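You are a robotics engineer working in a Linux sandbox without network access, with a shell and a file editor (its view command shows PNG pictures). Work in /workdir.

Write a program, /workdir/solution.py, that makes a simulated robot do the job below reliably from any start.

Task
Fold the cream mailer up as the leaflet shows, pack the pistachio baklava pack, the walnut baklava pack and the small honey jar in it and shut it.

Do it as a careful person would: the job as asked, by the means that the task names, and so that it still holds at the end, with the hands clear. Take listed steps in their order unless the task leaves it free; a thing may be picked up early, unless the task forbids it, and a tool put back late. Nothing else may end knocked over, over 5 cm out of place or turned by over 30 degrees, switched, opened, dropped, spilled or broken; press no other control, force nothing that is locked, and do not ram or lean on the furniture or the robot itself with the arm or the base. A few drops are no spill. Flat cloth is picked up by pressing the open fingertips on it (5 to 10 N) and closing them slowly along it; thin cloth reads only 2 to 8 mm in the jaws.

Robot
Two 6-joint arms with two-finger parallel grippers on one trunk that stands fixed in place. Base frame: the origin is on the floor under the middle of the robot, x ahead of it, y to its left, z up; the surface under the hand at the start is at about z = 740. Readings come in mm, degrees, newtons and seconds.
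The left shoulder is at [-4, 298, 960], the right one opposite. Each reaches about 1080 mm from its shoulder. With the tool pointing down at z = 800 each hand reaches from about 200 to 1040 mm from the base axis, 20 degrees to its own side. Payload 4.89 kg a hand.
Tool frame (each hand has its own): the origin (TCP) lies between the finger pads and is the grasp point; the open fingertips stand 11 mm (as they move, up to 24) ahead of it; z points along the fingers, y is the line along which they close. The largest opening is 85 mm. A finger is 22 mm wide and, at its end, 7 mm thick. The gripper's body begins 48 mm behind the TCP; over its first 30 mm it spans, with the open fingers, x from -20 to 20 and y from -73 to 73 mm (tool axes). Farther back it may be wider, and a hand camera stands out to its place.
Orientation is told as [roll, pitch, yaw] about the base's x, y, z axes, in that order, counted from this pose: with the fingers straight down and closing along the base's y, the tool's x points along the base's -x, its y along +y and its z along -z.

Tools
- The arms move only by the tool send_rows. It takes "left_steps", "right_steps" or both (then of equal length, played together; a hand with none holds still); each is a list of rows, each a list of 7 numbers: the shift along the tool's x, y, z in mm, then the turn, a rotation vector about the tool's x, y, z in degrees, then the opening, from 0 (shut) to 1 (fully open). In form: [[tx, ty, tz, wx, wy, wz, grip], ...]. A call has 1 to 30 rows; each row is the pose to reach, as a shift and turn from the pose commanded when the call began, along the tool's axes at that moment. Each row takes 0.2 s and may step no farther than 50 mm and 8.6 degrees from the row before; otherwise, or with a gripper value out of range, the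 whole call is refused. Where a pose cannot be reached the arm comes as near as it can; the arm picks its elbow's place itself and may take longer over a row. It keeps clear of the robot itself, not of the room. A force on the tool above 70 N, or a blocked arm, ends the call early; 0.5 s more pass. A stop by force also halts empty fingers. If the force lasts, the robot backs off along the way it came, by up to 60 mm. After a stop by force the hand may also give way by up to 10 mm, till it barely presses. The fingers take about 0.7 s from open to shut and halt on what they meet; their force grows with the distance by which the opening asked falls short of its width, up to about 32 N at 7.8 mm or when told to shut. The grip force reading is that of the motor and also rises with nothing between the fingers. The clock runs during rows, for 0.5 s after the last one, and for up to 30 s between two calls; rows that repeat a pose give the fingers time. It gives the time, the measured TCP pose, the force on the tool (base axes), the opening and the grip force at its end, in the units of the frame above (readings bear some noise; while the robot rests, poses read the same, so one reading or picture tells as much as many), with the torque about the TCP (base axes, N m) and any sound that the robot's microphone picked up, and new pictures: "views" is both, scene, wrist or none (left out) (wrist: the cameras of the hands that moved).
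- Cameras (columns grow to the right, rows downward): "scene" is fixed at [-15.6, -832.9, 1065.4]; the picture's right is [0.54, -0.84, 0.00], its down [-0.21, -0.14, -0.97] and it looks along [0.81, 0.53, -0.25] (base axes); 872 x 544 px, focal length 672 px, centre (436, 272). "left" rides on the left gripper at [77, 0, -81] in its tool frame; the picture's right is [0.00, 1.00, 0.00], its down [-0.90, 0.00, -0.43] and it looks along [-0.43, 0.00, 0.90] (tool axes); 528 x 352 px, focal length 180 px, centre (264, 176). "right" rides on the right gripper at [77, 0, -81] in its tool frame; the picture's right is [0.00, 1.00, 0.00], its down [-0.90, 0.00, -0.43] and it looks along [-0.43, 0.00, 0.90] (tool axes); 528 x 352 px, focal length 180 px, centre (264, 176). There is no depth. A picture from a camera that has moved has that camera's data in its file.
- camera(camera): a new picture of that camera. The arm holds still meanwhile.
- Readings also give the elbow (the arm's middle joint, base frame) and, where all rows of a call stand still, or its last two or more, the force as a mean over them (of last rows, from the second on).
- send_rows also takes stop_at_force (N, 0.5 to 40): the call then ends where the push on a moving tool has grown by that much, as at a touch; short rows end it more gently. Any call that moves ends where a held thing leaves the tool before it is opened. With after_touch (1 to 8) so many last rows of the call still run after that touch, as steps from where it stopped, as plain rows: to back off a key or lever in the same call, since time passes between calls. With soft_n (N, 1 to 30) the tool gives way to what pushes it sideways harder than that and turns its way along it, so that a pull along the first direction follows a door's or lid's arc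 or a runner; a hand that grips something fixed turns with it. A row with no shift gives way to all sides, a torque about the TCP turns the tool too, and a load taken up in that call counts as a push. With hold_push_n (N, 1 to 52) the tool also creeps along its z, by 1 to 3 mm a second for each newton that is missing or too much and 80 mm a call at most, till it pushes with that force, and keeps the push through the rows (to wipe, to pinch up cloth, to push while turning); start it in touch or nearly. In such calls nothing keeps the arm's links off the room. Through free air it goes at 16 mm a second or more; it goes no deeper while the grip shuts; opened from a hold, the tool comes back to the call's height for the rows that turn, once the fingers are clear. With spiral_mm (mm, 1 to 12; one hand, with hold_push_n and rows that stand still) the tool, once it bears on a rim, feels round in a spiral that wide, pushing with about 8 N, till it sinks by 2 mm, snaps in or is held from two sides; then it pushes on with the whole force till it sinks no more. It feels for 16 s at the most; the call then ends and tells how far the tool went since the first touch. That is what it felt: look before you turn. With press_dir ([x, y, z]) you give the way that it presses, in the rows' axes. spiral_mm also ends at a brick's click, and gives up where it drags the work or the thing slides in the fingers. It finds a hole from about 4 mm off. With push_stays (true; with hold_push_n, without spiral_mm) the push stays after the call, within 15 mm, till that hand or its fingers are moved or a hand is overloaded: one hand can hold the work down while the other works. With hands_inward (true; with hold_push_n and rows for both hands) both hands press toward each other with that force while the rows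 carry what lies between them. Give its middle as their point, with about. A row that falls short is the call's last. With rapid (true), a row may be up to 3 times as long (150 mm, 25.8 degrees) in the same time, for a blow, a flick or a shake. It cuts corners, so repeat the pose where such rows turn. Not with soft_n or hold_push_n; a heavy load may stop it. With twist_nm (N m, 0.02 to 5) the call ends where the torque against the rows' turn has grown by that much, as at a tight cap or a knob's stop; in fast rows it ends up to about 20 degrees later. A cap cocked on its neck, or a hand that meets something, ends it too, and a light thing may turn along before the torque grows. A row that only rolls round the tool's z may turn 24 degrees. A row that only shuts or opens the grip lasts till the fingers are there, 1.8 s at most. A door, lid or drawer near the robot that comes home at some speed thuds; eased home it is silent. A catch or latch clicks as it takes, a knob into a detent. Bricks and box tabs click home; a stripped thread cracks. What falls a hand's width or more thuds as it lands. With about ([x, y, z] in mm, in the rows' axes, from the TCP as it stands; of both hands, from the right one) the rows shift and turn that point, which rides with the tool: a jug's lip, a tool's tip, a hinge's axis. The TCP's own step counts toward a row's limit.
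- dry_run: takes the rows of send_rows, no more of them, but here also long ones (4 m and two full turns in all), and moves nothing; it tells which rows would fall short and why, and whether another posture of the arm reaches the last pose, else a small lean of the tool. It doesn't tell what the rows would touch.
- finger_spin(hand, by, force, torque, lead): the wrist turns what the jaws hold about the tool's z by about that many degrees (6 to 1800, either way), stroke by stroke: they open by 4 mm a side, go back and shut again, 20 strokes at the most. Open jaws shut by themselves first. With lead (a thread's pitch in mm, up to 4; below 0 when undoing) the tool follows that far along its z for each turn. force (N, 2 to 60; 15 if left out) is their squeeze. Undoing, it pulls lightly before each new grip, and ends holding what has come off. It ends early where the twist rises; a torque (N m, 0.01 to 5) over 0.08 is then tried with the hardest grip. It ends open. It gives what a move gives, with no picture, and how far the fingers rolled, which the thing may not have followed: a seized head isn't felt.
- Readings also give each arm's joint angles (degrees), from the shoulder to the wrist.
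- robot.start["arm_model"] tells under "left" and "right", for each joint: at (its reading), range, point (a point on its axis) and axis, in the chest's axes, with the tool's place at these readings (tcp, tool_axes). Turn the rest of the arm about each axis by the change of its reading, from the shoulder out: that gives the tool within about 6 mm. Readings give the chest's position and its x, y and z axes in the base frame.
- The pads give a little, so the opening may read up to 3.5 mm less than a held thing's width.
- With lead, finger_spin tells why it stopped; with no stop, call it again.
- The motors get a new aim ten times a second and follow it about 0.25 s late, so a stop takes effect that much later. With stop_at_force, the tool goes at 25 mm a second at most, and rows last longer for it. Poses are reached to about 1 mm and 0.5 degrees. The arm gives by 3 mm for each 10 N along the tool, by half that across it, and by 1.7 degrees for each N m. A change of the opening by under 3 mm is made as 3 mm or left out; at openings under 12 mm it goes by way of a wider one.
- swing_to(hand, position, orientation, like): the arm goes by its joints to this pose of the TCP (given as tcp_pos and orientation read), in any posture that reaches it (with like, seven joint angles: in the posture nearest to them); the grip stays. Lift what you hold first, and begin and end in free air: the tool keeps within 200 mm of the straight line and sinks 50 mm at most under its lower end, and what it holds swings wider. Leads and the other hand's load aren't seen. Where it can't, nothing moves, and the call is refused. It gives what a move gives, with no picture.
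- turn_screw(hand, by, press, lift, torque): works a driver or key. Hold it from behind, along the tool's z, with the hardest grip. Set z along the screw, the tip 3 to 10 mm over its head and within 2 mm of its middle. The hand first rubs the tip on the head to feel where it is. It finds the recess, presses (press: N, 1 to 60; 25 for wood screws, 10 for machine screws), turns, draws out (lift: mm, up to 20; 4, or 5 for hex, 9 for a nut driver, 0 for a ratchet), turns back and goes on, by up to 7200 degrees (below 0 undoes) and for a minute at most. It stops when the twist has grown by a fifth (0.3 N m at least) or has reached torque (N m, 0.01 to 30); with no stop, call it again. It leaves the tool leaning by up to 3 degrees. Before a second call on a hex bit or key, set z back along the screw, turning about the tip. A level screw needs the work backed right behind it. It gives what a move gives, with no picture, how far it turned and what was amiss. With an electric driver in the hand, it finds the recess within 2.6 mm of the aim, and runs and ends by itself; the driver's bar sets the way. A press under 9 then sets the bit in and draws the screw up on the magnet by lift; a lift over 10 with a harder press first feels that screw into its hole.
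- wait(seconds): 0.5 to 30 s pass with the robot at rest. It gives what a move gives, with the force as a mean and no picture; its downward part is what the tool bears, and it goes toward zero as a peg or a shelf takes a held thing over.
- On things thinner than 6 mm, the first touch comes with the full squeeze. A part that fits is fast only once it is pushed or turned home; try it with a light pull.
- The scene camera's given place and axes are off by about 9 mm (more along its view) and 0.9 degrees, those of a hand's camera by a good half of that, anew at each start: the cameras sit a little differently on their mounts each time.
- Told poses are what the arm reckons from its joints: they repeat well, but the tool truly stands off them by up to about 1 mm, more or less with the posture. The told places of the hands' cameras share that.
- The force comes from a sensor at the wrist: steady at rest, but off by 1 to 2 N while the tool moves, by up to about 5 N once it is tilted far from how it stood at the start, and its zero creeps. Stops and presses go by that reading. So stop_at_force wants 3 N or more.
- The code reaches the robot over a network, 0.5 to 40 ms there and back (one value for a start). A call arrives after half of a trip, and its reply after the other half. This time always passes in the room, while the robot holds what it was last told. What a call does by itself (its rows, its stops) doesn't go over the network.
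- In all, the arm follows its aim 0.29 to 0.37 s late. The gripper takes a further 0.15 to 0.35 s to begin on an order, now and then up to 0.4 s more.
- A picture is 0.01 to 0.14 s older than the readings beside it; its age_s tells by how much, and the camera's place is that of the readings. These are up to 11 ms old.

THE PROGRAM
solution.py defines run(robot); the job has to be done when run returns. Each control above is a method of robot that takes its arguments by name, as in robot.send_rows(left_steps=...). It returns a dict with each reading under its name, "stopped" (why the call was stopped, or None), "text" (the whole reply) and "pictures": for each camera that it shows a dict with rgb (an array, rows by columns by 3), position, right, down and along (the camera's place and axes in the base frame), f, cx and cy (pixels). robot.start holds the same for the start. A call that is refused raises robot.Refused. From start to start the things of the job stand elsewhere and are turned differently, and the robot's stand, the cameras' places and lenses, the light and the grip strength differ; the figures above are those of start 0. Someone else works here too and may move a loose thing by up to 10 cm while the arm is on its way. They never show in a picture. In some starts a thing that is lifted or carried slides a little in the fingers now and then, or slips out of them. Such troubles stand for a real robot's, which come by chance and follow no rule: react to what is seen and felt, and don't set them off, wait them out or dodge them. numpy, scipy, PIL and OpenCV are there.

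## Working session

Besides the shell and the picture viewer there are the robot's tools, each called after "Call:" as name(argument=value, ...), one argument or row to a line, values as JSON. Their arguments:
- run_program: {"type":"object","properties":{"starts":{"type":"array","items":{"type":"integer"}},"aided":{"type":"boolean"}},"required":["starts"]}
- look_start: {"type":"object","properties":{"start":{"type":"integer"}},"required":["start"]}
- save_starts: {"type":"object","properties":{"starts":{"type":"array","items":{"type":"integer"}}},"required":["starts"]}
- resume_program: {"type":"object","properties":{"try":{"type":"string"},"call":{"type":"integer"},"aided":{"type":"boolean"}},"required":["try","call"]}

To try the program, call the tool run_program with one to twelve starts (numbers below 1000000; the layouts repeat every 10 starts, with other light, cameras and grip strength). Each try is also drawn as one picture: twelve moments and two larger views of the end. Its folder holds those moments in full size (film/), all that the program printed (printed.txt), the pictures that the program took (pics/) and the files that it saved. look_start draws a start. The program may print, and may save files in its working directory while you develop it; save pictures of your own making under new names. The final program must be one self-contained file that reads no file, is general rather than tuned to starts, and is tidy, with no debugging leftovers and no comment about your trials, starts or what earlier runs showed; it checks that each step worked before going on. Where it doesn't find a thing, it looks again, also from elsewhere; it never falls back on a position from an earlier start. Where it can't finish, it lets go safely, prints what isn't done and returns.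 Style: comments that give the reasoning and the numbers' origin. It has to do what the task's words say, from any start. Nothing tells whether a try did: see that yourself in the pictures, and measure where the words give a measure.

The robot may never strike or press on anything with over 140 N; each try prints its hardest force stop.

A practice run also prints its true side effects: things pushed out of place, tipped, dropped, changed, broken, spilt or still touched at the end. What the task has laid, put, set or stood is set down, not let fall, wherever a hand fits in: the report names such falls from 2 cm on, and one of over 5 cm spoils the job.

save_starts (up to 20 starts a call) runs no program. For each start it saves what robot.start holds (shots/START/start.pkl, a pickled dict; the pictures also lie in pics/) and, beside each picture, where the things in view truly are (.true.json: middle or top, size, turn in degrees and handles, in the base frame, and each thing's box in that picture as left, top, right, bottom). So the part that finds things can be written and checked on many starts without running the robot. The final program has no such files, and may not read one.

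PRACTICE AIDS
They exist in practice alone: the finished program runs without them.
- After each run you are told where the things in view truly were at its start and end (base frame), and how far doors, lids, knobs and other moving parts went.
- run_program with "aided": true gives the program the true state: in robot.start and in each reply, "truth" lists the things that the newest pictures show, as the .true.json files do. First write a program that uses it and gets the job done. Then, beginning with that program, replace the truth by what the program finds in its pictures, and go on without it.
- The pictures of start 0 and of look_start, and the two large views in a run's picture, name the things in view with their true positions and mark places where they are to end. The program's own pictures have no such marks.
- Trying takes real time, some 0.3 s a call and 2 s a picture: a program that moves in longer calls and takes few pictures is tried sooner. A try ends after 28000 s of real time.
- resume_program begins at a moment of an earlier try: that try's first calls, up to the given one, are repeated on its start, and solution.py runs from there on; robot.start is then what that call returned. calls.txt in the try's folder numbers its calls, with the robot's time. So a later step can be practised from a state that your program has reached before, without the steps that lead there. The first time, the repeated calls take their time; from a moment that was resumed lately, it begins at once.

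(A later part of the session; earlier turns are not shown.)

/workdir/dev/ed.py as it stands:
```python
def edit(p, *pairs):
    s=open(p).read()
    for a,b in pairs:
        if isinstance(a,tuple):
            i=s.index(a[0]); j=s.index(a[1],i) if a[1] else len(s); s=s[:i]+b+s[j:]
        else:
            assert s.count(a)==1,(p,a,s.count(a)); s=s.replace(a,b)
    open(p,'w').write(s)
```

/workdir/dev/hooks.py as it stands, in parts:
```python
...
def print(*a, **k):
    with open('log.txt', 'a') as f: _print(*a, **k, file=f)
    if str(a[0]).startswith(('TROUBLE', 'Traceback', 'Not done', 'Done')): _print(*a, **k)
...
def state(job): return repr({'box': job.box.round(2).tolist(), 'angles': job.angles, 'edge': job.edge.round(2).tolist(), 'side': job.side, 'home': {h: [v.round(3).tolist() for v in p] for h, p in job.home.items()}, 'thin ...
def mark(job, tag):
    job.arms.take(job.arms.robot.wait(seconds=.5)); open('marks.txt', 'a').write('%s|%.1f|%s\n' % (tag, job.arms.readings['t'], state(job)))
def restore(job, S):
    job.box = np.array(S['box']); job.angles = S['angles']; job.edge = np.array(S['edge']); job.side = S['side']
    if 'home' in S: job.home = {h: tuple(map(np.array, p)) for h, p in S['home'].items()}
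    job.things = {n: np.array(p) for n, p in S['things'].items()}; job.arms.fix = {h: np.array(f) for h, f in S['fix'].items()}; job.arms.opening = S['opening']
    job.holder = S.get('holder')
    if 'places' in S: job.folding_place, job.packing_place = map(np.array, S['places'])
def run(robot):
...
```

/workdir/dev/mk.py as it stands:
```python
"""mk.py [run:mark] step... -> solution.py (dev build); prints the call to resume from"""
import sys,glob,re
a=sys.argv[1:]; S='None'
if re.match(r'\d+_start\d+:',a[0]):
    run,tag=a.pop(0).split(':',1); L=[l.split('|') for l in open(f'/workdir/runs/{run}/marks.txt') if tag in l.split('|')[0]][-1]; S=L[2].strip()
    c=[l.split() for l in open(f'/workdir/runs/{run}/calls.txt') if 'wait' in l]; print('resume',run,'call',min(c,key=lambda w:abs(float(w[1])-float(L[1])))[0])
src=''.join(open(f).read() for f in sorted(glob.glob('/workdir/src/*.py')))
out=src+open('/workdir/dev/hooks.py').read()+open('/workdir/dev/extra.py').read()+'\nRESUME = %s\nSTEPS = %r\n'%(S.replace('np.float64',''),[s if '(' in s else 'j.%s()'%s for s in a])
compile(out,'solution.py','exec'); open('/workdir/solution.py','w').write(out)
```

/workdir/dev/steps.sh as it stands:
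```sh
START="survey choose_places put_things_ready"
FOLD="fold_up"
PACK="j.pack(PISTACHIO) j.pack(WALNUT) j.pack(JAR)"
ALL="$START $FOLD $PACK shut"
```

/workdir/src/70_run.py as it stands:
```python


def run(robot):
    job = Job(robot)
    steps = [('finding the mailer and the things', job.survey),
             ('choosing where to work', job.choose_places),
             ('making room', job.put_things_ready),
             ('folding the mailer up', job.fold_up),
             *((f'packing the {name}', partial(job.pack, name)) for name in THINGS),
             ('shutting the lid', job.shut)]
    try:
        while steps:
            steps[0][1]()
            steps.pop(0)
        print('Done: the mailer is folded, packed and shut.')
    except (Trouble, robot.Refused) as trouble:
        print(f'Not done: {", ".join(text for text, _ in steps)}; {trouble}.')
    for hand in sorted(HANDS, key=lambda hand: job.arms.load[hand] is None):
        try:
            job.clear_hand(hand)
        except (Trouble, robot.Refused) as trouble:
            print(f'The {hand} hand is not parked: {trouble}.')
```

Call:
run_program(
  starts=[21,22,24,25,27,29],
  aided=true,
)

```text
start 21: the program crashed; ended at 27 s after 15 calls; force stops 0; side effects: none; picture: runs/054_start21/film.png
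truly, at the start (base frame, mm): cream mailer middle [747.0, -359.0, 741.0], turned -119.0 degrees; pistachio baklava pack middle [940.0, -162.0, 754.0], turned 164.0 degrees; cream mailer inside top [750.0, -361.0, 743.0], turned -119.0 degrees; walnut baklava pack middle [988.0, -287.0, 754.0], turned -177.0 degrees; small honey jar middle [407.0, -549.0, 756.0], turned 0.0 degrees; cream mailer right front ear middle [616.0, -418.0, 741.0], turned to -0.0 degrees (shut 90.0, open 0.0); cream mailer right inner wall middle [654.0, -526.0, 741.0], turned to 0.0 degrees (shut 90.0, open 0.0); cream mailer right wall top middle [670.0, -497.0, 741.0], turned to 0.0 degrees (shut 90.0, open 0.0); cream mailer right outer wall middle [687.0, -468.0, 741.0], turned to -0.0 degrees (shut 90.0, open 0.0); cream mailer front wall middle [671.0, -317.0, 741.0], turned to 0.0 degrees (shut 90.0, open 0.0); cream mailer right back ear middle [766.0, -501.0, 741.0], turned to 0.0 degrees (shut 90.0, open 0.0); cream mailer left front ear middle [728.0, -217.0, 741.0], turned to -0.0 degrees (shut 90.0, open 0.0)
truly, at the end (base frame, mm): cream mailer middle [747.0, -359.0, 741.0], turned -119.0 degrees; pistachio baklava pack middle [940.0, -162.0, 754.0], turned 164.0 degrees; cream mailer inside top [750.0, -361.0, 743.0], turned -119.0 degrees; walnut baklava pack middle [988.0, -287.0, 754.0], turned -177.0 degrees; small honey jar middle [407.0, -549.0, 756.0], turned 0.0 degrees; cream mailer back wall middle [823.0, -401.0, 741.0], turned to -0.0 degrees (shut 90.0, open 0.0); cream mailer left back ear middle [877.0, -300.0, 741.0], turned to 0.0 degrees (shut 90.0, open 0.0); cream mailer lid middle [898.0, -443.0, 741.0], turned to -0.0 degrees (shut 90.0,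 open 0.0); cream mailer right back ear middle [766.0, -501.0, 741.0], turned to 0.0 degrees (shut 90.0, open 0.0); cream mailer left outer wall middle [807.0, -251.0, 741.0], turned to -0.0 degrees (shut 90.0, open 0.0); cream mailer right outer wall middle [687.0, -468.0, 741.0], turned to -0.0 degrees (shut 90.0, open 0.0); cream mailer front wall middle [671.0, -317.0, 741.0], turned to 0.0 degrees (shut 90.0, open 0.0); cream mailer left lid wing middle [949.0, -352.0, 741.0], turned to 0.0 degrees (shut 90.0, open 0.0); cream mailer left wall top middle [823.0, -221.0, 741.0], turned to 0.0 degrees (shut 90.0, open 0.0); cream mailer right lid wing middle [847.0, -534.0, 741.0], turned to 0.0 degrees (shut 90.0, open 0.0); cream mailer right wall top middle [670.0, -497.0, 741.0], turned to 0.0 degrees (shut 90.0, open 0.0)
truly, parts that move: cream mailer right front ear turns from 90 (shut) to 0 (open) degrees: -0 at the start, -0 to -0 on the way, -0 at the end; cream mailer right inner wall turns from 90 (shut) to 0 (open) degrees: 0 at the start, 0 to 0 on the way, 0 at the end; cream mailer right wall top turns from 90 (shut) to 0 (open) degrees: 0 at the start, 0 to 0 on the way, 0 at the end; cream mailer right outer wall turns from 90 (shut) to 0 (open) degrees: -0 at the start, -0 to -0 on the way, -0 at the end; cream mailer front wall turns from 90 (shut) to 0 (open) degrees: 0 at the start, 0 to 0 on the way, 0 at the end; cream mailer right back ear turns from 90 (shut) to 0 (open) degrees: 0 at the start, 0 to 0 on the way, 0 at the end; cream mailer left front ear turns from 90 (shut) to 0 (open) degrees: -0 at the start, -0 to -0 on the way, -0 at the end; cream mailer back wall turns from 90 (shut) to 0 (open) degrees: -0 at the start, -0 to -0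 on the way, -0 at the end
Traceback (most recent call last):
  File "solution.py", line 2108, in run
    mark(job, step)
    ~~~~^^^^^^^^^^^
  File "solution.py", line 2094, in mark
    job.arms.take(job.arms.robot.wait(seconds=.5)); open('marks.txt', 'a').write('%s|%.1f|%s\n' % (tag, job.arms.readings['t'], state(job)))
                                                                                                                                ~~~~~^^^^^
  File "solution.py", line 2092, in state
    def state(job): return repr({'box': job.box.round(2).tolist(), 'angles': job.angles, 'edge': job.edge.round(2).tolist(), 'side': job.side, 'home': {h: [v.round(3).tolist() for v in p] for h, p in job.home.items()}, 'things': {n: p.round(1).tolist() for n, p in job.things.items()}, 'fix': {h: f.round(2).tolist() for h, f in job.arms.fix.items()}, 'places': [p.round(2).tolist() for p in (getattr(job, 'folding_place', job.box), getattr(job, 'packing_place', job.box))], 'holder': job.holder, 'opening': {h: float(g) for h, g in job.arms.opening.items()}})
                                                                                                                                                                                                                                                                                                                                                                           ^^^^^^^
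AttributeError: 'NoneType' object has no attribute 'round'

start 22: the program crashed; ended at 27 s after 15 calls; force stops 0; side effects: none; picture: runs/054_start22/film.png
truly, at the start (base frame, mm): cream mailer middle [796.0, 337.0, 741.0], turned -107.0 degrees; pistachio baklava pack middle [742.0, 548.0, 754.0], turned -100.0 degrees; cream mailer inside top [799.0, 336.0, 743.0], turned -107.0 degrees; walnut baklava pack middle [858.0, 596.0, 754.0], turned 177.0 degrees; small honey jar middle [963.0, -67.0, 756.0], turned 180.0 degrees; cream mailer front wall middle [713.0, 363.0, 741.0], turned to 0.0 degrees (shut 90.0, open 0.0); cream mailer right front ear middle [680.0, 253.0, 741.0], turned to -0.0 degrees (shut 90.0, open 0.0); cream mailer right inner wall middle [738.0, 155.0, 741.0], turned to 0.0 degrees (shut 90.0, open 0.0); cream mailer right wall top middle [748.0, 186.0, 741.0], turned to 0.0 degrees (shut 90.0, open 0.0); cream mailer left front ear middle [748.0, 472.0, 741.0], turned to -0.0 degrees (shut 90.0, open 0.0); cream mailer right outer wall middle [759.0, 219.0, 741.0], turned to -0.0 degrees (shut 90.0, open 0.0)
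truly, at the end (base frame, mm): cream mailer middle [796.0, 337.0, 741.0], turned -107.0 degrees; pistachio baklava pack middle [742.0, 548.0, 754.0], turned -100.0 degrees; cream mailer inside top [799.0, 336.0, 743.0], turned -107.0 degrees; walnut baklava pack middle [858.0, 596.0, 754.0], turned 177.0 degrees; small honey jar middle [963.0, -67.0, 756.0], turned 180.0 degrees; cream mailer back wall middle [879.0, 311.0, 741.0], turned to -0.0 degrees (shut 90.0, open 0.0); cream mailer left back ear middle [912.0, 421.0, 741.0], turned to 0.0 degrees (shut 90.0, open 0.0); cream mailer lid middle [960.0, 285.0, 741.0], turned to -0.0 degrees (shut 90.0, open 0.0); cream mailer right back ear middle [843.0, 202.0, 741.0], turned to 0.0 degrees (shut 90.0, open 0.0); cream mailer left outer wall middle [833.0, 455.0, 741.0], turned to -0.0 degrees (shut 90.0, open 0.0); cream mailer front wall middle [713.0, 363.0, 741.0], turned to 0.0 degrees (shut 90.0, open 0.0); cream mailer right outer wall middle [759.0, 219.0, 741.0], turned to -0.0 degrees (shut 90.0, open 0.0); cream mailer left lid wing middle [992.0, 385.0, 741.0], turned to 0.0 degrees (shut 90.0, open 0.0); cream mailer left wall top middle [843.0, 487.0, 741.0], turned to 0.0 degrees (shut 90.0, open 0.0); cream mailer right lid wing middle [930.0, 185.0, 741.0], turned to 0.0 degrees (shut 90.0, open 0.0); cream mailer right wall top middle [748.0, 186.0, 741.0], turned to 0.0 degrees (shut 90.0, open 0.0)
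truly, parts that move: cream mailer front wall turns from 90 (shut) to 0 (open) degrees: 0 at the start, 0 to 0 on the way, 0 at the end; cream mailer right front ear turns from 90 (shut) to 0 (open) degrees: -0 at the start, -0 to -0 on the way, -0 at the end; cream mailer right inner wall turns from 90 (shut) to 0 (open) degrees: 0 at the start, 0 to 0 on the way, 0 at the end; cream mailer right wall top turns from 90 (shut) to 0 (open) degrees: 0 at the start, 0 to 0 on the way, 0 at the end; cream mailer left front ear turns from 90 (shut) to 0 (open) degrees: -0 at the start, -0 to -0 on the way, -0 at the end; cream mailer right outer wall turns from 90 (shut) to 0 (open) degrees: -0 at the start, -0 to -0 on the way, -0 at the end; cream mailer left outer wall turns from 90 (shut) to 0 (open) degrees: -0 at the start, -0 to -0 on the way, -0 at the end; cream mailer right back ear turns from 90 (shut) to 0 (open) degrees: 0 at the start, 0 to 0 on the way, 0 at the end
Traceback (most recent call last):
  File "solution.py", line 2108, in run
    mark(job, step)
    ~~~~^^^^^^^^^^^
  File "solution.py", line 2094, in mark
    job.arms.take(job.arms.robot.wait(seconds=.5)); open('marks.txt', 'a').write('%s|%.1f|%s\n' % (tag, job.arms.readings['t'], state(job)))
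                                                                                                                                ~~~~~^^^^^
  File "solution.py", line 2092, in state
    def state(job): return repr({'box': job.box.round(2).tolist(), 'angles': job.angles, 'edge': job.edge.round(2).tolist(), 'side': job.side, 'home': {h: [v.round(3).tolist() for v in p] for h, p in job.home.items()}, 'things': {n: p.round(1).tolist() for n, p in job.things.items()}, 'fix': {h: f.round(2).tolist() for h, f in job.arms.fix.items()}, 'places': [p.round(2).tolist() for p in (getattr(job, 'folding_place', job.box), getattr(job, 'packing_place', job.box))], 'holder': job.holder, 'opening': {h: float(g) for h, g in job.arms.opening.items()}})
                                                                                                                                                                                                                                                                                                                                                                           ^^^^^^^
AttributeError: 'NoneType' object has no attribute 'round'

start 24: the program crashed; ended at 29 s after 15 calls; force stops 0; side effects: none; picture: runs/054_start24/film.png
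truly, at the start (base frame, mm): cream mailer middle [747.0, -294.0, 741.0], turned -159.0 degrees; pistachio baklava pack middle [946.0, -121.0, 754.0], turned 64.0 degrees; cream mailer inside top [748.0, -298.0, 743.0], turned -159.0 degrees; walnut baklava pack middle [1064.0, -195.0, 754.0], turned 4.0 degrees; small honey jar middle [574.0, -590.0, 756.0], turned 45.0 degrees; cream mailer front wall middle [716.0, -213.0, 741.0], turned to 0.0 degrees (shut 90.0, open 0.0); cream mailer right inner wall middle [568.0, -363.0, 741.0], turned to 0.0 degrees (shut 90.0, open 0.0); cream mailer right front ear middle [609.0, -255.0, 741.0], turned to -0.0 degrees (shut 90.0, open 0.0); cream mailer right back ear middle [670.0, -415.0, 741.0], turned to 0.0 degrees (shut 90.0, open 0.0); cream mailer right lid wing middle [711.0, -493.0, 741.0], turned to 0.0 degrees (shut 90.0, open 0.0); cream mailer right wall top middle [599.0, -351.0, 741.0], turned to 0.0 degrees (shut 90.0, open 0.0); cream mailer left front ear middle [823.0, -173.0, 741.0], turned to -0.0 degrees (shut 90.0, open 0.0); cream mailer right outer wall middle [631.0, -339.0, 741.0], turned to -0.0 degrees (shut 90.0, open 0.0); cream mailer lid middle [808.0, -455.0, 741.0], turned to -0.0 degrees (shut 90.0, open 0.0); cream mailer back wall middle [778.0, -376.0, 741.0], turned to -0.0 degrees (shut 90.0, open 0.0)
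truly, at the end (base frame, mm): cream mailer middle [747.0, -294.0, 741.0], turned -159.0 degrees; pistachio baklava pack middle [946.0, -121.0, 754.0], turned 64.0 degrees; cream mailer inside top [748.0, -298.0, 743.0], turned -159.0 degrees; walnut baklava pack middle [1064.0, -195.0, 754.0], turned 4.0 degrees; small honey jar middle [574.0, -590.0, 756.0], turned 45.0 degrees; cream mailer back wall middle [778.0, -376.0, 741.0], turned to -0.0 degrees (shut 90.0, open 0.0); cream mailer left back ear middle [885.0, -333.0, 741.0], turned to 0.0 degrees (shut 90.0, open 0.0); cream mailer left outer wall middle [862.0, -250.0, 741.0], turned to -0.0 degrees (shut 90.0, open 0.0); cream mailer right back ear middle [670.0, -415.0, 741.0], turned to 0.0 degrees (shut 90.0, open 0.0); cream mailer lid middle [808.0, -455.0, 741.0], turned to -0.0 degrees (shut 90.0, open 0.0); cream mailer front wall middle [716.0, -213.0, 741.0], turned to 0.0 degrees (shut 90.0, open 0.0); cream mailer right outer wall middle [631.0, -339.0, 741.0], turned to -0.0 degrees (shut 90.0, open 0.0); cream mailer left wall top middle [894.0, -238.0, 741.0], turned to 0.0 degrees (shut 90.0, open 0.0); cream mailer left lid wing middle [906.0, -419.0, 741.0], turned to 0.0 degrees (shut 90.0, open 0.0); cream mailer left front ear middle [823.0, -173.0, 741.0], turned to -0.0 degrees (shut 90.0, open 0.0); cream mailer right wall top middle [599.0, -351.0, 741.0], turned to 0.0 degrees (shut 90.0, open 0.0)
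truly, parts that move: cream mailer front wall turns from 90 (shut) to 0 (open) degrees: 0 at the start, 0 to 0 on the way, 0 at the end; cream mailer right inner wall turns from 90 (shut) to 0 (open) degrees: 0 at the start, 0 to 0 on the way, 0 at the end; cream mailer right front ear turns from 90 (shut) to 0 (open) degrees: -0 at the start, -0 to -0 on the way, -0 at the end; cream mailer right back ear turns from 90 (shut) to 0 (open) degrees: 0 at the start, 0 to 0 on the way, 0 at the end; cream mailer right lid wing turns from 90 (shut) to 0 (open) degrees: 0 at the start, 0 to 0 on the way, 0 at the end; cream mailer right wall top turns from 90 (shut) to 0 (open) degrees: 0 at the start, 0 to 0 on the way, 0 at the end; cream mailer left front ear turns from 90 (shut) to 0 (open) degrees: -0 at the start, -0 to -0 on the way, -0 at the end; cream mailer right outer wall turns from 90 (shut) to 0 (open) degrees: -0 at the start, -0 to -0 on the way, -0 at the end
Traceback (most recent call last):
  File "solution.py", line 2108, in run
    mark(job, step)
    ~~~~^^^^^^^^^^^
  File "solution.py", line 2094, in mark
    job.arms.take(job.arms.robot.wait(seconds=.5)); open('marks.txt', 'a').write('%s|%.1f|%s\n' % (tag, job.arms.readings['t'], state(job)))
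                                                                                                                                ~~~~~^^^^^
  File "solution.py", line 2092, in state
    def state(job): return repr({'box': job.box.round(2).tolist(), 'angles': job.angles, 'edge': job.edge.round(2).tolist(), 'side': job.side, 'home': {h: [v.round(3).tolist() for v in p] for h, p in job.home.items()}, 'things': {n: p.round(1).tolist() for n, p in job.things.items()}, 'fix': {h: f.round(2).tolist() for h, f in job.arms.fix.items()}, 'places': [p.round(2).tolist() for p in (getattr(job, 'folding_place', job.box), getattr(job, 'packing_place', job.box))], 'holder': job.holder, 'opening': {h: float(g) for h, g in job.arms.opening.items()}})
                                                                                                                                                                                                                                                                                                                                                                           ^^^^^^^
AttributeError: 'NoneType' object has no attribute 'round'

start 25: the program crashed; ended at 28 s after 15 calls; force stops 0; side effects: none; picture: runs/054_start25/film.png
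truly, at the start (base frame, mm): cream mailer middle [705.0, -354.0, 741.0], turned -163.0 degrees; pistachio baklava pack middle [904.0, -58.0, 754.0], turned 48.0 degrees; cream mailer inside top [706.0, -357.0, 743.0], turned -163.0 degrees; walnut baklava pack middle [941.0, -171.0, 754.0], turned 137.0 degrees; small honey jar middle [526.0, -590.0, 756.0], turned -117.0 degrees; cream mailer right inner wall middle [522.0, -411.0, 741.0], turned to 0.0 degrees (shut 90.0, open 0.0); cream mailer right wall top middle [554.0, -401.0, 741.0], turned to 0.0 degrees (shut 90.0, open 0.0); cream mailer right outer wall middle [586.0, -391.0, 741.0], turned to -0.0 degrees (shut 90.0, open 0.0); cream mailer right front ear middle [569.0, -306.0, 741.0], turned to -0.0 degrees (shut 90.0, open 0.0); cream mailer right back ear middle [621.0, -470.0, 741.0], turned to 0.0 degrees (shut 90.0, open 0.0); cream mailer right lid wing middle [657.0, -550.0, 741.0], turned to 0.0 degrees (shut 90.0, open 0.0); cream mailer front wall middle [679.0, -271.0, 741.0], turned to 0.0 degrees (shut 90.0, open 0.0); cream mailer back wall middle [731.0, -437.0, 741.0], turned to -0.0 degrees (shut 90.0, open 0.0); cream mailer lid middle [756.0, -518.0, 741.0], turned to -0.0 degrees (shut 90.0, open 0.0)
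truly, at the end (base frame, mm): cream mailer middle [705.0, -354.0, 741.0], turned -163.0 degrees; pistachio baklava pack middle [904.0, -58.0, 754.0], turned 48.0 degrees; cream mailer inside top [706.0, -357.0, 743.0], turned -163.0 degrees; walnut baklava pack middle [941.0, -171.0, 754.0], turned 137.0 degrees; small honey jar middle [526.0, -590.0, 756.0], turned -117.0 degrees; cream mailer back wall middle [731.0, -437.0, 741.0], turned to -0.0 degrees (shut 90.0, open 0.0); cream mailer right back ear middle [621.0, -470.0, 741.0], turned to 0.0 degrees (shut 90.0, open 0.0); cream mailer front wall middle [679.0, -271.0, 741.0], turned to 0.0 degrees (shut 90.0, open 0.0); cream mailer left back ear middle [840.0, -401.0, 741.0], turned to 0.0 degrees (shut 90.0, open 0.0); cream mailer right outer wall middle [586.0, -391.0, 741.0], turned to -0.0 degrees (shut 90.0, open 0.0); cream mailer left outer wall middle [823.0, -316.0, 741.0], turned to -0.0 degrees (shut 90.0, open 0.0); cream mailer lid middle [756.0, -518.0, 741.0], turned to -0.0 degrees (shut 90.0, open 0.0); cream mailer right wall top middle [554.0, -401.0, 741.0], turned to 0.0 degrees (shut 90.0, open 0.0); cream mailer left wall top middle [855.0, -306.0, 741.0], turned to 0.0 degrees (shut 90.0, open 0.0); cream mailer right front ear middle [569.0, -306.0, 741.0], turned to -0.0 degrees (shut 90.0, open 0.0); cream mailer right lid wing middle [657.0, -550.0, 741.0], turned to 0.0 degrees (shut 90.0, open 0.0)
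truly, parts that move: cream mailer right inner wall turns from 90 (shut) to 0 (open) degrees: 0 at the start, 0 to 0 on the way, 0 at the end; cream mailer right wall top turns from 90 (shut) to 0 (open) degrees: 0 at the start, 0 to 0 on the way, 0 at the end; cream mailer right outer wall turns from 90 (shut) to 0 (open) degrees: -0 at the start, -0 to -0 on the way, -0 at the end; cream mailer right front ear turns from 90 (shut) to 0 (open) degrees: -0 at the start, -0 to -0 on the way, -0 at the end; cream mailer right back ear turns from 90 (shut) to 0 (open) degrees: 0 at the start, 0 to 0 on the way, 0 at the end; cream mailer right lid wing turns from 90 (shut) to 0 (open) degrees: 0 at the start, 0 to 0 on the way, 0 at the end; cream mailer front wall turns from 90 (shut) to 0 (open) degrees: 0 at the start, 0 to 0 on the way, 0 at the end; cream mailer back wall turns from 90 (shut) to 0 (open) degrees: -0 at the start, -0 to -0 on the way, -0 at the end
Traceback (most recent call last):
  File "solution.py", line 2108, in run
    mark(job, step)
    ~~~~^^^^^^^^^^^
  File "solution.py", line 2094, in mark
    job.arms.take(job.arms.robot.wait(seconds=.5)); open('marks.txt', 'a').write('%s|%.1f|%s\n' % (tag, job.arms.readings['t'], state(job)))
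                                                                                                                                ~~~~~^^^^^
  File "solution.py", line 2092, in state
    def state(job): return repr({'box': job.box.round(2).tolist(), 'angles': job.angles, 'edge': job.edge.round(2).tolist(), 'side': job.side, 'home': {h: [v.round(3).tolist() for v in p] for h, p in job.home.items()}, 'things': {n: p.round(1).tolist() for n, p in job.things.items()}, 'fix': {h: f.round(2).tolist() for h, f in job.arms.fix.items()}, 'places': [p.round(2).tolist() for p in (getattr(job, 'folding_place', job.box), getattr(job, 'packing_place', job.box))], 'holder': job.holder, 'opening': {h: float(g) for h, g in job.arms.opening.items()}})
                                                                                                                                                                                                                                                                                                                                                                           ^^^^^^^
AttributeError: 'NoneType' object has no attribute 'round'

start 27: the program crashed; ended at 29 s after 15 calls; force stops 0; side effects: none; picture: runs/054_start27/film.png
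truly, at the start (base frame, mm): cream mailer middle [787.0, 249.0, 741.0], turned -83.0 degrees; pistachio baklava pack middle [735.0, 582.0, 754.0], turned -75.0 degrees; cream mailer inside top [791.0, 250.0, 743.0], turned -83.0 degrees; walnut baklava pack middle [901.0, 619.0, 754.0], turned -10.0 degrees; small honey jar middle [741.0, -57.0, 756.0], turned -45.0 degrees; cream mailer right front ear middle [717.0, 124.0, 741.0], turned to -0.0 degrees (shut 90.0, open 0.0); cream mailer right inner wall middle [811.0, 60.0, 741.0], turned to 0.0 degrees (shut 90.0, open 0.0); cream mailer right wall top middle [807.0, 93.0, 741.0], turned to 0.0 degrees (shut 90.0, open 0.0); cream mailer right outer wall middle [803.0, 126.0, 741.0], turned to -0.0 degrees (shut 90.0, open 0.0); cream mailer left inner wall middle [763.0, 439.0, 741.0], turned to 0.0 degrees (shut 90.0, open 0.0); cream mailer front wall middle [701.0, 238.0, 741.0], turned to 0.0 degrees (shut 90.0, open 0.0); cream mailer left front ear middle [688.0, 352.0, 741.0], turned to -0.0 degrees (shut 90.0, open 0.0); cream mailer left wall top middle [767.0, 406.0, 741.0], turned to 0.0 degrees (shut 90.0, open 0.0); cream mailer left outer wall middle [772.0, 372.0, 741.0], turned to -0.0 degrees (shut 90.0, open 0.0); cream mailer right back ear middle [887.0, 146.0, 741.0], turned to 0.0 degrees (shut 90.0, open 0.0)
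truly, at the end (base frame, mm): cream mailer middle [787.0, 249.0, 741.0], turned -83.0 degrees; pistachio baklava pack middle [735.0, 582.0, 754.0], turned -75.0 degrees; cream mailer inside top [791.0, 250.0, 743.0], turned -83.0 degrees; walnut baklava pack middle [901.0, 619.0, 754.0], turned -10.0 degrees; small honey jar middle [741.0, -57.0, 756.0], turned -45.0 degrees; cream mailer back wall middle [874.0, 260.0, 741.0], turned to -0.0 degrees (shut 90.0, open 0.0); cream mailer left back ear middle [858.0, 374.0, 741.0], turned to 0.0 degrees (shut 90.0, open 0.0); cream mailer lid middle [958.0, 271.0, 741.0], turned to -0.0 degrees (shut 90.0, open 0.0); cream mailer left outer wall middle [772.0, 372.0, 741.0], turned to -0.0 degrees (shut 90.0, open 0.0); cream mailer right back ear middle [887.0, 146.0, 741.0], turned to 0.0 degrees (shut 90.0, open 0.0); cream mailer front wall middle [701.0, 238.0, 741.0], turned to 0.0 degrees (shut 90.0, open 0.0); cream mailer right outer wall middle [803.0, 126.0, 741.0], turned to -0.0 degrees (shut 90.0, open 0.0); cream mailer left lid wing middle [946.0, 375.0, 741.0], turned to 0.0 degrees (shut 90.0, open 0.0); cream mailer left wall top middle [767.0, 406.0, 741.0], turned to 0.0 degrees (shut 90.0, open 0.0); cream mailer right lid wing middle [972.0, 167.0, 741.0], turned to 0.0 degrees (shut 90.0, open 0.0); cream mailer left front ear middle [688.0, 352.0, 741.0], turned to -0.0 degrees (shut 90.0, open 0.0)
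truly, parts that move: cream mailer right front ear turns from 90 (shut) to 0 (open) degrees: -0 at the start, -0 to -0 on the way, -0 at the end; cream mailer right inner wall turns from 90 (shut) to 0 (open) degrees: 0 at the start, 0 to 0 on the way, 0 at the end; cream mailer right wall top turns from 90 (shut) to 0 (open) degrees: 0 at the start, 0 to 0 on the way, 0 at the end; cream mailer right outer wall turns from 90 (shut) to 0 (open) degrees: -0 at the start, -0 to -0 on the way, -0 at the end; cream mailer left inner wall turns from 90 (shut) to 0 (open) degrees: 0 at the start, 0 to 0 on the way, 0 at the end; cream mailer front wall turns from 90 (shut) to 0 (open) degrees: 0 at the start, 0 to 0 on the way, 0 at the end; cream mailer left front ear turns from 90 (shut) to 0 (open) degrees: -0 at the start, -0 to -0 on the way, -0 at the end; cream mailer left wall top turns from 90 (shut) to 0 (open) degrees: 0 at the start, 0 to 0 on the way, 0 at the end
Traceback (most recent call last):
  File "solution.py", line 2108, in run
    mark(job, step)
    ~~~~^^^^^^^^^^^
  File "solution.py", line 2094, in mark
    job.arms.take(job.arms.robot.wait(seconds=.5)); open('marks.txt', 'a').write('%s|%.1f|%s\n' % (tag, job.arms.readings['t'], state(job)))
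                                                                                                                                ~~~~~^^^^^
  File "solution.py", line 2092, in state
    def state(job): return repr({'box': job.box.round(2).tolist(), 'angles': job.angles, 'edge': job.edge.round(2).tolist(), 'side': job.side, 'home': {h: [v.round(3).tolist() for v in p] for h, p in job.home.items()}, 'things': {n: p.round(1).tolist() for n, p in job.things.items()}, 'fix': {h: f.round(2).tolist() for h, f in job.arms.fix.items()}, 'places': [p.round(2).tolist() for p in (getattr(job, 'folding_place', job.box), getattr(job, 'packing_place', job.box))], 'holder': job.holder, 'opening': {h: float(g) for h, g in job.arms.opening.items()}})
                                                                                                                                                                                                                                                                                                                                                                           ^^^^^^^
AttributeError: 'NoneType' object has no attribute 'round'

start 29: the program crashed; ended at 26 s after 15 calls; force stops 0; side effects: none; picture: runs/054_start29/film.png
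truly, at the start (base frame, mm): cream mailer middle [746.0, 281.0, 741.0], turned -82.0 degrees; pistachio baklava pack middle [931.0, 489.0, 754.0], turned 4.0 degrees; cream mailer inside top [750.0, 281.0, 743.0], turned -82.0 degrees; walnut baklava pack middle [735.0, 563.0, 754.0], turned 151.0 degrees; small honey jar middle [735.0, 10.0, 756.0], turned -177.0 degrees; cream mailer right front ear middle [677.0, 155.0, 741.0], turned to -0.0 degrees (shut 90.0, open 0.0); cream mailer right inner wall middle [772.0, 92.0, 741.0], turned to 0.0 degrees (shut 90.0, open 0.0); cream mailer right wall top middle [767.0, 125.0, 741.0], turned to 0.0 degrees (shut 90.0, open 0.0); cream mailer right outer wall middle [763.0, 158.0, 741.0], turned to -0.0 degrees (shut 90.0, open 0.0); cream mailer front wall middle [660.0, 269.0, 741.0], turned to 0.0 degrees (shut 90.0, open 0.0); cream mailer left front ear middle [645.0, 383.0, 741.0], turned to -0.0 degrees (shut 90.0, open 0.0); cream mailer right back ear middle [846.0, 179.0, 741.0], turned to 0.0 degrees (shut 90.0, open 0.0); cream mailer left wall top middle [724.0, 437.0, 741.0], turned to 0.0 degrees (shut 90.0, open 0.0); cream mailer left inner wall middle [719.0, 470.0, 741.0], turned to 0.0 degrees (shut 90.0, open 0.0); cream mailer left outer wall middle [728.0, 404.0, 741.0], turned to -0.0 degrees (shut 90.0, open 0.0); cream mailer back wall middle [832.0, 293.0, 741.0], turned to -0.0 degrees (shut 90.0, open 0.0)
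truly, at the end (base frame, mm): cream mailer middle [746.0, 281.0, 741.0], turned -82.0 degrees; pistachio baklava pack middle [931.0, 489.0, 754.0], turned 4.0 degrees; cream mailer inside top [750.0, 281.0, 743.0], turned -82.0 degrees; walnut baklava pack middle [735.0, 563.0, 754.0], turned 151.0 degrees; small honey jar middle [735.0, 10.0, 756.0], turned -177.0 degrees; cream mailer back wall middle [832.0, 293.0, 741.0], turned to -0.0 degrees (shut 90.0, open 0.0); cream mailer left back ear middle [815.0, 407.0, 741.0], turned to 0.0 degrees (shut 90.0, open 0.0); cream mailer lid middle [916.0, 305.0, 741.0], turned to -0.0 degrees (shut 90.0, open 0.0); cream mailer left outer wall middle [728.0, 404.0, 741.0], turned to -0.0 degrees (shut 90.0, open 0.0); cream mailer right back ear middle [846.0, 179.0, 741.0], turned to 0.0 degrees (shut 90.0, open 0.0); cream mailer front wall middle [660.0, 269.0, 741.0], turned to 0.0 degrees (shut 90.0, open 0.0); cream mailer left lid wing middle [903.0, 408.0, 741.0], turned to 0.0 degrees (shut 90.0, open 0.0); cream mailer right outer wall middle [763.0, 158.0, 741.0], turned to -0.0 degrees (shut 90.0, open 0.0); cream mailer left wall top middle [724.0, 437.0, 741.0], turned to 0.0 degrees (shut 90.0, open 0.0); cream mailer right lid wing middle [932.0, 201.0, 741.0], turned to 0.0 degrees (shut 90.0, open 0.0); cream mailer left front ear middle [645.0, 383.0, 741.0], turned to -0.0 degrees (shut 90.0, open 0.0)
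truly, parts that move: cream mailer right front ear turns from 90 (shut) to 0 (open) degrees: -0 at the start, -0 to -0 on the way, -0 at the end; cream mailer right inner wall turns from 90 (shut) to 0 (open) degrees: 0 at the start, 0 to 0 on the way, 0 at the end; cream mailer right wall top turns from 90 (shut) to 0 (open) degrees: 0 at the start, 0 to 0 on the way, 0 at the end; cream mailer right outer wall turns from 90 (shut) to 0 (open) degrees: -0 at the start, -0 to -0 on the way, -0 at the end; cream mailer front wall turns from 90 (shut) to 0 (open) degrees: 0 at the start, 0 to 0 on the way, 0 at the end; cream mailer left front ear turns from 90 (shut) to 0 (open) degrees: -0 at the start, -0 to -0 on the way, -0 at the end; cream mailer right back ear turns from 90 (shut) to 0 (open) degrees: 0 at the start, 0 to 0 on the way, 0 at the end; cream mailer left wall top turns from 90 (shut) to 0 (open) degrees: 0 at the start, 0 to 0 on the way, 0 at the end
Traceback (most recent call last):
  File "solution.py", line 2108, in run
    mark(job, step)
    ~~~~^^^^^^^^^^^
  File "solution.py", line 2094, in mark
    job.arms.take(job.arms.robot.wait(seconds=.5)); open('marks.txt', 'a').write('%s|%.1f|%s\n' % (tag, job.arms.readings['t'], state(job)))
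                                                                                                                                ~~~~~^^^^^
  File "solution.py", line 2092, in state
    def state(job): return repr({'box': job.box.round(2).tolist(), 'angles': job.angles, 'edge': job.edge.round(2).tolist(), 'side': job.side, 'home': {h: [v.round(3).tolist() for v in p] for h, p in job.home.items()}, 'things': {n: p.round(1).tolist() for n, p in job.things.items()}, 'fix': {h: f.round(2).tolist() for h, f in job.arms.fix.items()}, 'places': [p.round(2).tolist() for p in (getattr(job, 'folding_place', job.box), getattr(job, 'packing_place', job.box))], 'holder': job.holder, 'opening': {h: float(g) for h, g in job.arms.opening.items()}})
                                                                                                                                                                                                                                                                                                                                                                           ^^^^^^^
AttributeError: 'NoneType' object has no attribute 'round'
```

```bash
cd /workdir && cat > /tmp/e.py <<'E'
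exec(open('dev/ed.py').read())
edit('dev/hooks.py',("[p.round(2).tolist() for p in (getattr(job, 'folding_place', job.box), getattr(job, 'packing_place', job.box))]","[(job.box if p is None else p).round(2).tolist() for p in (job.folding_place, job.packing_place)]"),
("def mark(job, tag):\n","def mark(job, tag):\n    print('==', tag, job.arms.readings['t'])\n"),
("'holder': job.holder,","'holder': job.holder, 'contents': {n: p.round(1).tolist() for n, p in job.contents.items() if p is not None},"),
("    job.holder = S.get('holder')\n","    job.holder = S.get('holder'); job.contents = {n: np.array(p) for n, p in S.get('contents', {}).items()}\n"))
E
python3 /tmp/e.py; . dev/steps.sh; python3 dev/mk.py $ALL
```

```text
(no output)
```

Call:
run_program(
  starts=[21],
  aided=true,
)

```text
start 21: the program ran to its end; ended at 578 s after 249 calls; force stops 3, the hardest at 78 N; side effects: none; picture: runs/055_start21/film.png
truly, at the start (base frame, mm): cream mailer middle [747.0, -359.0, 741.0], turned -119.0 degrees; pistachio baklava pack middle [940.0, -162.0, 754.0], turned 164.0 degrees; cream mailer inside top [750.0, -361.0, 743.0], turned -119.0 degrees; walnut baklava pack middle [988.0, -287.0, 754.0], turned -177.0 degrees; small honey jar middle [407.0, -549.0, 756.0], turned 0.0 degrees; cream mailer right front ear middle [616.0, -418.0, 741.0], turned to -0.0 degrees (shut 90.0, open 0.0); cream mailer right inner wall middle [654.0, -526.0, 741.0], turned to 0.0 degrees (shut 90.0, open 0.0); cream mailer right wall top middle [670.0, -497.0, 741.0], turned to 0.0 degrees (shut 90.0, open 0.0); cream mailer right outer wall middle [687.0, -468.0, 741.0], turned to -0.0 degrees (shut 90.0, open 0.0); cream mailer front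 wall middle [671.0, -317.0, 741.0], turned to 0.0 degrees (shut 90.0, open 0.0); cream mailer right back ear middle [766.0, -501.0, 741.0], turned to 0.0 degrees (shut 90.0, open 0.0); cream mailer left front ear middle [728.0, -217.0, 741.0], turned to -0.0 degrees (shut 90.0, open 0.0)
truly, at the end (base frame, mm): cream mailer middle [669.0, -266.0, 741.0], turned -134.0 degrees; pistachio baklava pack middle [627.0, -650.0, 754.0], turned 158.0 degrees; cream mailer inside top [672.0, -268.0, 743.0], turned -134.0 degrees; walnut baklava pack middle [485.0, -622.0, 754.0], turned 154.0 degrees; small honey jar middle [407.0, -549.0, 756.0], turned 0.0 degrees; cream mailer right inner wall middle [573.0, -364.0, 798.0], turned to 0.0 degrees (shut 90.0, open 0.0); cream mailer right lid wing middle [649.0, -391.0, 857.0], turned to 7.7 degrees (shut 90.0, open 0.0); cream mailer right wall top middle [565.0, -373.0, 767.0], turned to 89.5 degrees (shut 90.0, open 0.0); cream mailer right front ear middle [582.0, -310.0, 770.0], turned to 84.7 degrees (shut 90.0, open 0.0); cream mailer right outer wall middle [584.0, -353.0, 753.0], turned to 21.0 degrees (shut 90.0, open 0.0); cream mailer tuck flap middle [736.0, -331.0, 935.0], turned to -0.0 degrees (shut 90.0, open 0.0); cream mailer right back ear middle [631.0, -355.0, 773.0], turned to 88.7 degrees (shut 90.0, open 0.0); cream mailer front wall middle [628.0, -227.0, 772.0], turned to 91.1 degrees (shut 90.0, open 0.0); cream mailer lid middle [723.0, -318.0, 856.0], turned to -6.3 degrees (shut 90.0, open 0.0); cream mailer back wall middle [712.0, -307.0, 772.0], turned to 83.5 degrees (shut 90.0, open 0.0); cream mailer left front ear middle [709.0, -180.0, 770.0], turned to 90.3 degrees (shut 90.0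, open 0.0)
truly, parts that move: cream mailer right front ear turns from 90 (shut) to 0 (open) degrees: -0 at the start, -59.7 to 163.8 on the way, 84.7 at the end; cream mailer right inner wall turns from 90 (shut) to 0 (open) degrees: 0 at the start, -22.6 to 37.7 on the way, 0 at the end; cream mailer right wall top turns from 90 (shut) to 0 (open) degrees: 0 at the start, 0 to 162.1 on the way, 89.5 at the end; cream mailer right outer wall turns from 90 (shut) to 0 (open) degrees: -0 at the start, -0.2 to 90.4 on the way, 21 at the end; cream mailer front wall turns from 90 (shut) to 0 (open) degrees: 0 at the start, 0 to 155.2 on the way, 91.1 at the end; cream mailer right back ear turns from 90 (shut) to 0 (open) degrees: 0 at the start, -27.3 to 160.2 on the way, 88.7 at the end; cream mailer left front ear turns from 90 (shut) to 0 (open) degrees: -0 at the start, -59.7 to 163 on the way, 90.3 at the end; cream mailer back wall turns from 90 (shut) to 0 (open) degrees: -0 at the start, -1.5 to 146.2 on the way, 83.5 at the end
TROUBLE j.fold_up() a side wall does not lock
```

```bash
cd /workdir; d=$(ls -d runs/*_start21 | tail -1); cut -c1-220 $d/log.txt
```

```text
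== j.survey() 24.9
place (array([ 627.3, -283.1, -134.9]), 1) (23.78274755620555, np.float64(13.987644403722644))
place (array([ 700.7, -327.9, -104.9]), 1) (27.25760574923663, 40)
== j.choose_places() 26.7
ready? pistachio baklava pack -8.232882715974316
  to [ 628.2 -650.8  -22.1] [260. 260.   0.]
  pick pistachio baklava pack right 28.311006867272116 [ 0.2 -0.  -1. ]
  seen (array([ 941.7, -162.8,  164.1]), np.float64(0.9624447868515665)) [ 0.1  0.2 -0.2]
  gap 44.0 28.4
  held 0 off (tool) [ 1.4 -0.2  0.4] tilt 0
   ! stopped in row 6 (right hand): the force on the tool changed by as much as was asked; the commanded pose now lies on the row's line, as far along as the tool got
  down [-0.  -0.2  0.9] [0.1 0.1 1.1]
ready? pistachio baklava pack 69.74359932389564
ready? walnut baklava pack -11.359386118516033
  to [ 486.7 -622.8  -25.4] [340. 140.   0.]
  pick walnut baklava pack right 49.920167641831824 [ 0.5  0.  -0.9]
  seen (array([ 989.3, -287.6,    3.1]), np.float64(0.964827399972996)) [ 1.1 -0.7 -0.6]
  gap 37.4 0.0
  pick walnut baklava pack right 21.458598248717657 [ 0.6  0.1 -0.8]
  seen (array([1061.8, -259.9,    6.6]), np.float64(0.9621085721194536)) [ 1.5 -0.  -0.1]
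  gap 44.0 24.8
  held 1 off (tool) [3.2 0.  0.2] tilt 1
   ! stopped in row 6 (right hand): the force on the tool changed by as much as was asked; the commanded pose now lies on the row's line, as far along as the tool got
  down [ 0.7 -0.1  3.1] [ 0.8 -0.1  1.3]
ready? walnut baklava pack 49.93498585978738
ready? small honey jar 68.3423847604098
== j.put_things_ready() 92.9
edge [-102.5 -188.5]
edge [-16.6   2.1]
edge [-0.3  0.8]
held L -3.3 0.8 26.9 R 3.1 0.0 1.5 | [ 0. -2.  0.] 12 back=15 lid=5 wR=24
  peak L -5.3 -2.3 27.6 R 5.8 2.4 19.3 | [ 1. -6. -3.]  beR=-27 back=146 beL=-27 lid=-19 wR=9
see 2 r m 0.67 moved [ 1. -8. -2.] err [1. 1. 0.]  | back=84 beL=-13 lid=-6
== back 193.7
edge [ 2.7 13. ]
   ! stopped in row 3 (right hand): the held thing left the tool; the commanded pose is now the measured one
see 3 r m 0.66 moved [0. 0. 0.] err [1. 1. 0.]  | beR=-13 back=83
edge [0.3 0.4]
see 4 l m 0.68 moved [-1. -0. -1.] err [ 0.  0. -1.]  | 
  peak L -1.2 -7.1 9.3 R 0.1 0.7 31.6 | [0. 1. 1.]  feR=-60 front=155 feL=-60
see 5 l m 0.65 moved [-1.  1. -0.] err [-0.  0. -1.]  | feR=-33 front=92 feL=-33
== front 263.9
see 6 l m 0.66 moved [ 1. -1. -0.] err [ 0. -0.  0.]  | 
see 7 l m 0.65 moved [-0.  1.  0.] err [ 0.  1. -1.]  | back=78 beL=90
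see 8 l m 0.59 moved [-1. -0. -0.] err [-1.  0. -0.]  | front=86 feL=91
see 9 r m 0.62 moved [2. 0. 1.] err [ 1. -0.  1.]  | 
see 10 r m 0.59 moved [-0.  1. -0.] err [0. 1. 1.]  | beR=89 back=76
see 11 r m 0.60 moved [ 0.  1. -0.] err [1. 1. 1.]  | feR=92
== ears 362.8
see 12 r m 0.64 moved [-0.  1.  0.] err [ 1.  0. -0.] feL+5 | front=92 back=86
pinched 45.9 L 4.1 -0.7 32.0 R -20.6 1.7 9.6 | [ 1. -1.  0.]  feR=89 front=91 oR=88 tR=98 iR=37
   ! stopped in row 4 (right hand): the held thing left the tool; the commanded pose is now the measured one
see 13 r m 0.54 moved [ 2. -0. -0.] err [-1.  1. -0.] feL+7 | oR=50
see 14 r m 0.53 moved [-0.  0.  0.] err [ 0.  1. -0.] feL+8 | front=92
   ! stopped in row 19 (right hand): the force on the tool passed its limit at 78 N (the readings are from after the stop); the commanded pose is now the measured one
pinched 26.6 L -1.0 1.0 6.3 R -5.4 -6.7 48.9 | [-30.   3.   1.] 1 feR=74 oR=1 tR=158 iR=-23 beR=75 back=91 wR=8
   ! stopped in row 4 (right hand): the held thing left the tool; the commanded pose is now the measured one
see 15 r m 0.44 moved [-26.   3.   1.] err [ 0. -1. -1.] beR+12 feR+16 feL+6 oR+9 iR+65 | front=85 oR=13 iR=0 beR=77 back=85
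see 16 r m 0.47 moved [-0.  1.  0.] err [ 0. -0.  0.] beR+11 feR+15 feL+7 oR+8 | 
see 17 r m 0.46 moved [-0.  1. -0.] err [-1. -0.  0.] beR+11 feR+14 feL+8 oR+10 | front=89 oR=12
   ! stopped in row 18 (right hand): the force on the tool passed its limit at 77 N (the readings are from after the stop); the commanded pose is now the measured one
   ! stopped in row 10 (right hand): the force on the tool passed its limit at 77 N (the readings are from after the stop); the commanded pose is now the measured one
pinched 25.2 L -0.8 -1.5 5.2 R 1.1 0.5 1.8 | [-13.   7.   0.]  feR=93 front=84 oR=36 tR=121 iR=-4 feL=90 beR=93 back=82
   ! stopped in row 4 (right hand): the held thing left the tool; the commanded pose is now the measured one
see 18 r m 0.54 moved [-16.   9.  -0.] err [ 0. -0. -0.] feL+9 iR+59 | feR=85 front=91 oR=21 iR=0 beR=89 back=84 beL=89
TROUBLE j.fold_up() a side wall does not lock
```

```bash
cd /workdir && for d in runs/048_start? runs/049_start2?; do echo $d; grep -B2 -A1 pinched $d/log.txt | grep -v '^--' | cut -c1-150; done 2>/dev/null | head -70; ls runs/055_start21 runs/055_start21/pics | head -80 | tr '\n' ' '
```

```text
runs/048_start0
runs/048_start3
see 10 r m 0.64 moved [-0.  1.  0.] err [-0.  1.  0.]  | front=92 back=86
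   ! stopped in row 20 (right hand): the held thing left the tool; the commanded pose is now the measured one
pinched 9.1 L 1.9 -1.7 31.6 R 3.1 -1.3 6.6 | [0. 0. 0.]  feR=90 iR=110 tR=70 oR=90
   ! heard: click, click
see 11 r m 0.60 moved [0. 1. 0.] err [0. 2. 1.]  | iR=85 tR=94 back=88
see 12 l m 0.57 moved [-2. -4. -0.] err [-1. -0. -1.]  | 
pinched 9.1 L -1.0 -2.9 5.4 R 1.9 -1.7 31.6 | [0. 1. 0.]  feL=90 oL=90 tL=70 iL=110
   ! heard: click, click
runs/048_start6
see 9 l m 0.62 moved [-1.  0.  0.] err [-0.  1. -0.]  | front=84 feL=92
see 10 l m 0.62 moved [0. 1. 0.] err [ 1.  0. -0.]  | front=90 back=84
pinched 9.2 L -2.7 -1.8 3.1 R 1.1 -1.5 30.9 | [-1.  0.  0.]  feL=90 oL=90 tL=71 iL=109
   ! heard: click, click
see 11 l m 0.59 moved [-0.  2. -1.] err [ 1.  2. -1.]  | back=88 tL=94 iL=85
see 12 r m 0.64 moved [ 2. -3.  1.] err [ 1. -0. -0.]  | 
pinched 9.2 L 0.4 -3.6 30.4 R -0.3 -0.8 4.6 | [-1.  2.  0.]  iR=110 tR=70 feR=90 oR=90 beR=90
   ! heard: click, click
runs/049_start20
see 9 r m 0.62 moved [-0.  0. -0.] err [-0.  1. -0.]  | feR=91
see 10 r m 0.62 moved [-0.  1. -0.] err [ 1.  1. -0.] feL+5 | front=91 back=86
pinched 9.3 L 2.5 -0.6 31.1 R 2.7 -0.9 5.5 | [0. 0. 0.]  feR=90 iR=110 tR=70 oR=90
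   ! heard: click, click
see 11 r m 0.57 moved [-0.  1.  1.] err [-0.  2.  1.] feL+5 | iR=86 tR=93 back=88
see 12 l m 0.58 moved [-2. -4. -1.] err [-1. -1. -1.]  | 
pinched 9.3 L -1.2 -2.6 1.7 R 0.8 -1.9 30.9 | [0. 2. 0.]  feL=90 oL=90 tL=70 beL=90 iL=110
   ! heard: click, click
runs/049_start21
see 9 r m 0.61 moved [ 0.  1. -0.] err [2. 1. 0.] feL+5 | feR=91 front=86
see 10 r m 0.64 moved [0. 1. 0.] err [1. 1. 0.] feL+6 | front=92 back=86
pinched 9.2 L 0.1 0.1 32.4 R 0.8 -0.2 7.5 | [-2. -1.  0.]  feR=90 oR=90 tR=70 iR=110
   ! heard: click, click
see 11 r m 0.58 moved [-1. -0.  0.] err [1. 0. 0.] feL+7 | front=91 tR=93 iR=86 back=88
see 12 l m 0.61 moved [-1. -2. -1.] err [ 0.  0. -1.]  | 
pinched 9.2 L -0.5 -3.3 5.3 R 1.5 -1.6 31.6 | [-1.  0.  1.]  feL=90 oL=90 tL=72 iL=108
   ! heard: click, click
runs/049_start22
runs/049_start24
see 9 r m 0.57 moved [-0. -0.  0.] err [ 0. -1.  0.]  | feR=89 front=72
see 10 r m 0.56 moved [-1.  1. -0.] err [-0. -0.  0.]  | front=79 back=85
pinched 9.2 L 1.8 -1.5 30.7 R 1.4 0.4 1.0 | [-1.  1.  0.]  iR=112 tR=68 oR=90 feR=90 beR=90 front=81
None
see 12 l m 0.54 moved [-1. -2. -1.] err [-1. -1. -1.]  | iR=62 tR=37
   ! stopped in row 20 (left hand): the held thing left the tool; the commanded pose is now the measured one
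pinched 9.2 L -2.7 0.1 -0.2 R 2.7 -2.0 31.8 | [0. 3. 0.]  front=81 back=84 oL=90 tL=63 beL=90 iL=117
   ! stopped in row 3 (right hand): the force on the tool passed its limit at 70 N (the readings are from after the stop); the commanded pose is now t
runs/049_start25
runs/049_start26
see 10 l m 0.63 moved [-0.  2. -1.] err [-0.  2.  0.] beR-6 feR+5 | front=92 back=84
   ! stopped in row 20 (left hand): the held thing left the tool; the commanded pose is now the measured one
pinched 9.1 L 0.1 1.0 5.7 R 0.1 -2.2 31.2 | [ 1. -2.  0.]  oL=90 tL=69 iL=111
   ! heard: click, click
see 11 l m 0.57 moved [ 1.  0. -0.] err [0. 2. 0.] beR-6 feR+6 | feL=90 back=88 tL=93 iL=86
see 12 r m 0.60 moved [ 2. -5.  0.] err [ 0. -2.  1.] beR-8 | 
pinched 9.1 L 0.4 -4.3 31.1 R 1.8 -3.3 7.2 | [ 0.  3. -1.]  feR=90 iR=111 tR=69 oR=90 beR=90
   ! heard: click, click
runs/049_start27
runs/049_start29
   ! stopped in row 20 (left hand): the held thing left the tool; the commanded pose is now the measured one
   ! stopped in row 5 (left hand): the held thing left the tool; the commanded pose is now the measured one
pinched 9.2 L -3.1 2.0 6.6 R -0.5 -0.2 32.1 | [0. 0. 0.]  feL=90 oL=90 tL=70 iL=110 beL=90
   ! heard: click, click
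see 11 l m 0.60 moved [-1.  1. -1.] err [-1.  1. -1.] feR+6 | tL=94 iL=85 back=88
see 12 r m 0.62 moved [ 5. -3.  1.] err [ 1. -0.  1.]  | 
pinched 9.2 L 1.0 -1.5 30.3 R -2.6 -2.2 10.5 | [-2.  2. -1.]  feR=90 iR=110 tR=70 oR=90 beR=90
   ! heard: click, click
runs/055_start21: calls.txt film film.png keep.pkl log.txt marks.txt pics printed.txt solution.py  runs/055_start21/pics: 000_left.json 000_left.png 000_right.json 000_right.png 000_scene.json 000_scene.png 004_left.json 004_left.png 006_left.json 006_left.png 009_left.json 009_left.png 013_right.json 013_right.png 015_right.json 015_right.png 018_right.json 018_right.png 024_right.json 024_right.png 032_right.json 032_right.png 038_right.json 038_right.png 042_right.json 042_right.png 052_right.json 052_right.png 055_right.json 055_right.png 063_right.json 063_right.png 069_right.json 069_right.png 078_right.json 078_right.png 080_right.json 080_right.png 082_right.json 082_right.png 085_right.json 085_right.png 087_right.json 087_right.png 089_right.json 089_right.png 091_right.json 091_right.png 095_right.json 095_right.png 102_right.json 102_right.png 104_right.json 104_right.png 107_right.json 107_right.png 110_right.json 110_right.png 119_scene.json 119_scene.png 125_scene.json 125_scene.png 131_right.json 131_right.png 139_right.json 139_right.png 143_right.json 143_right.png 
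```

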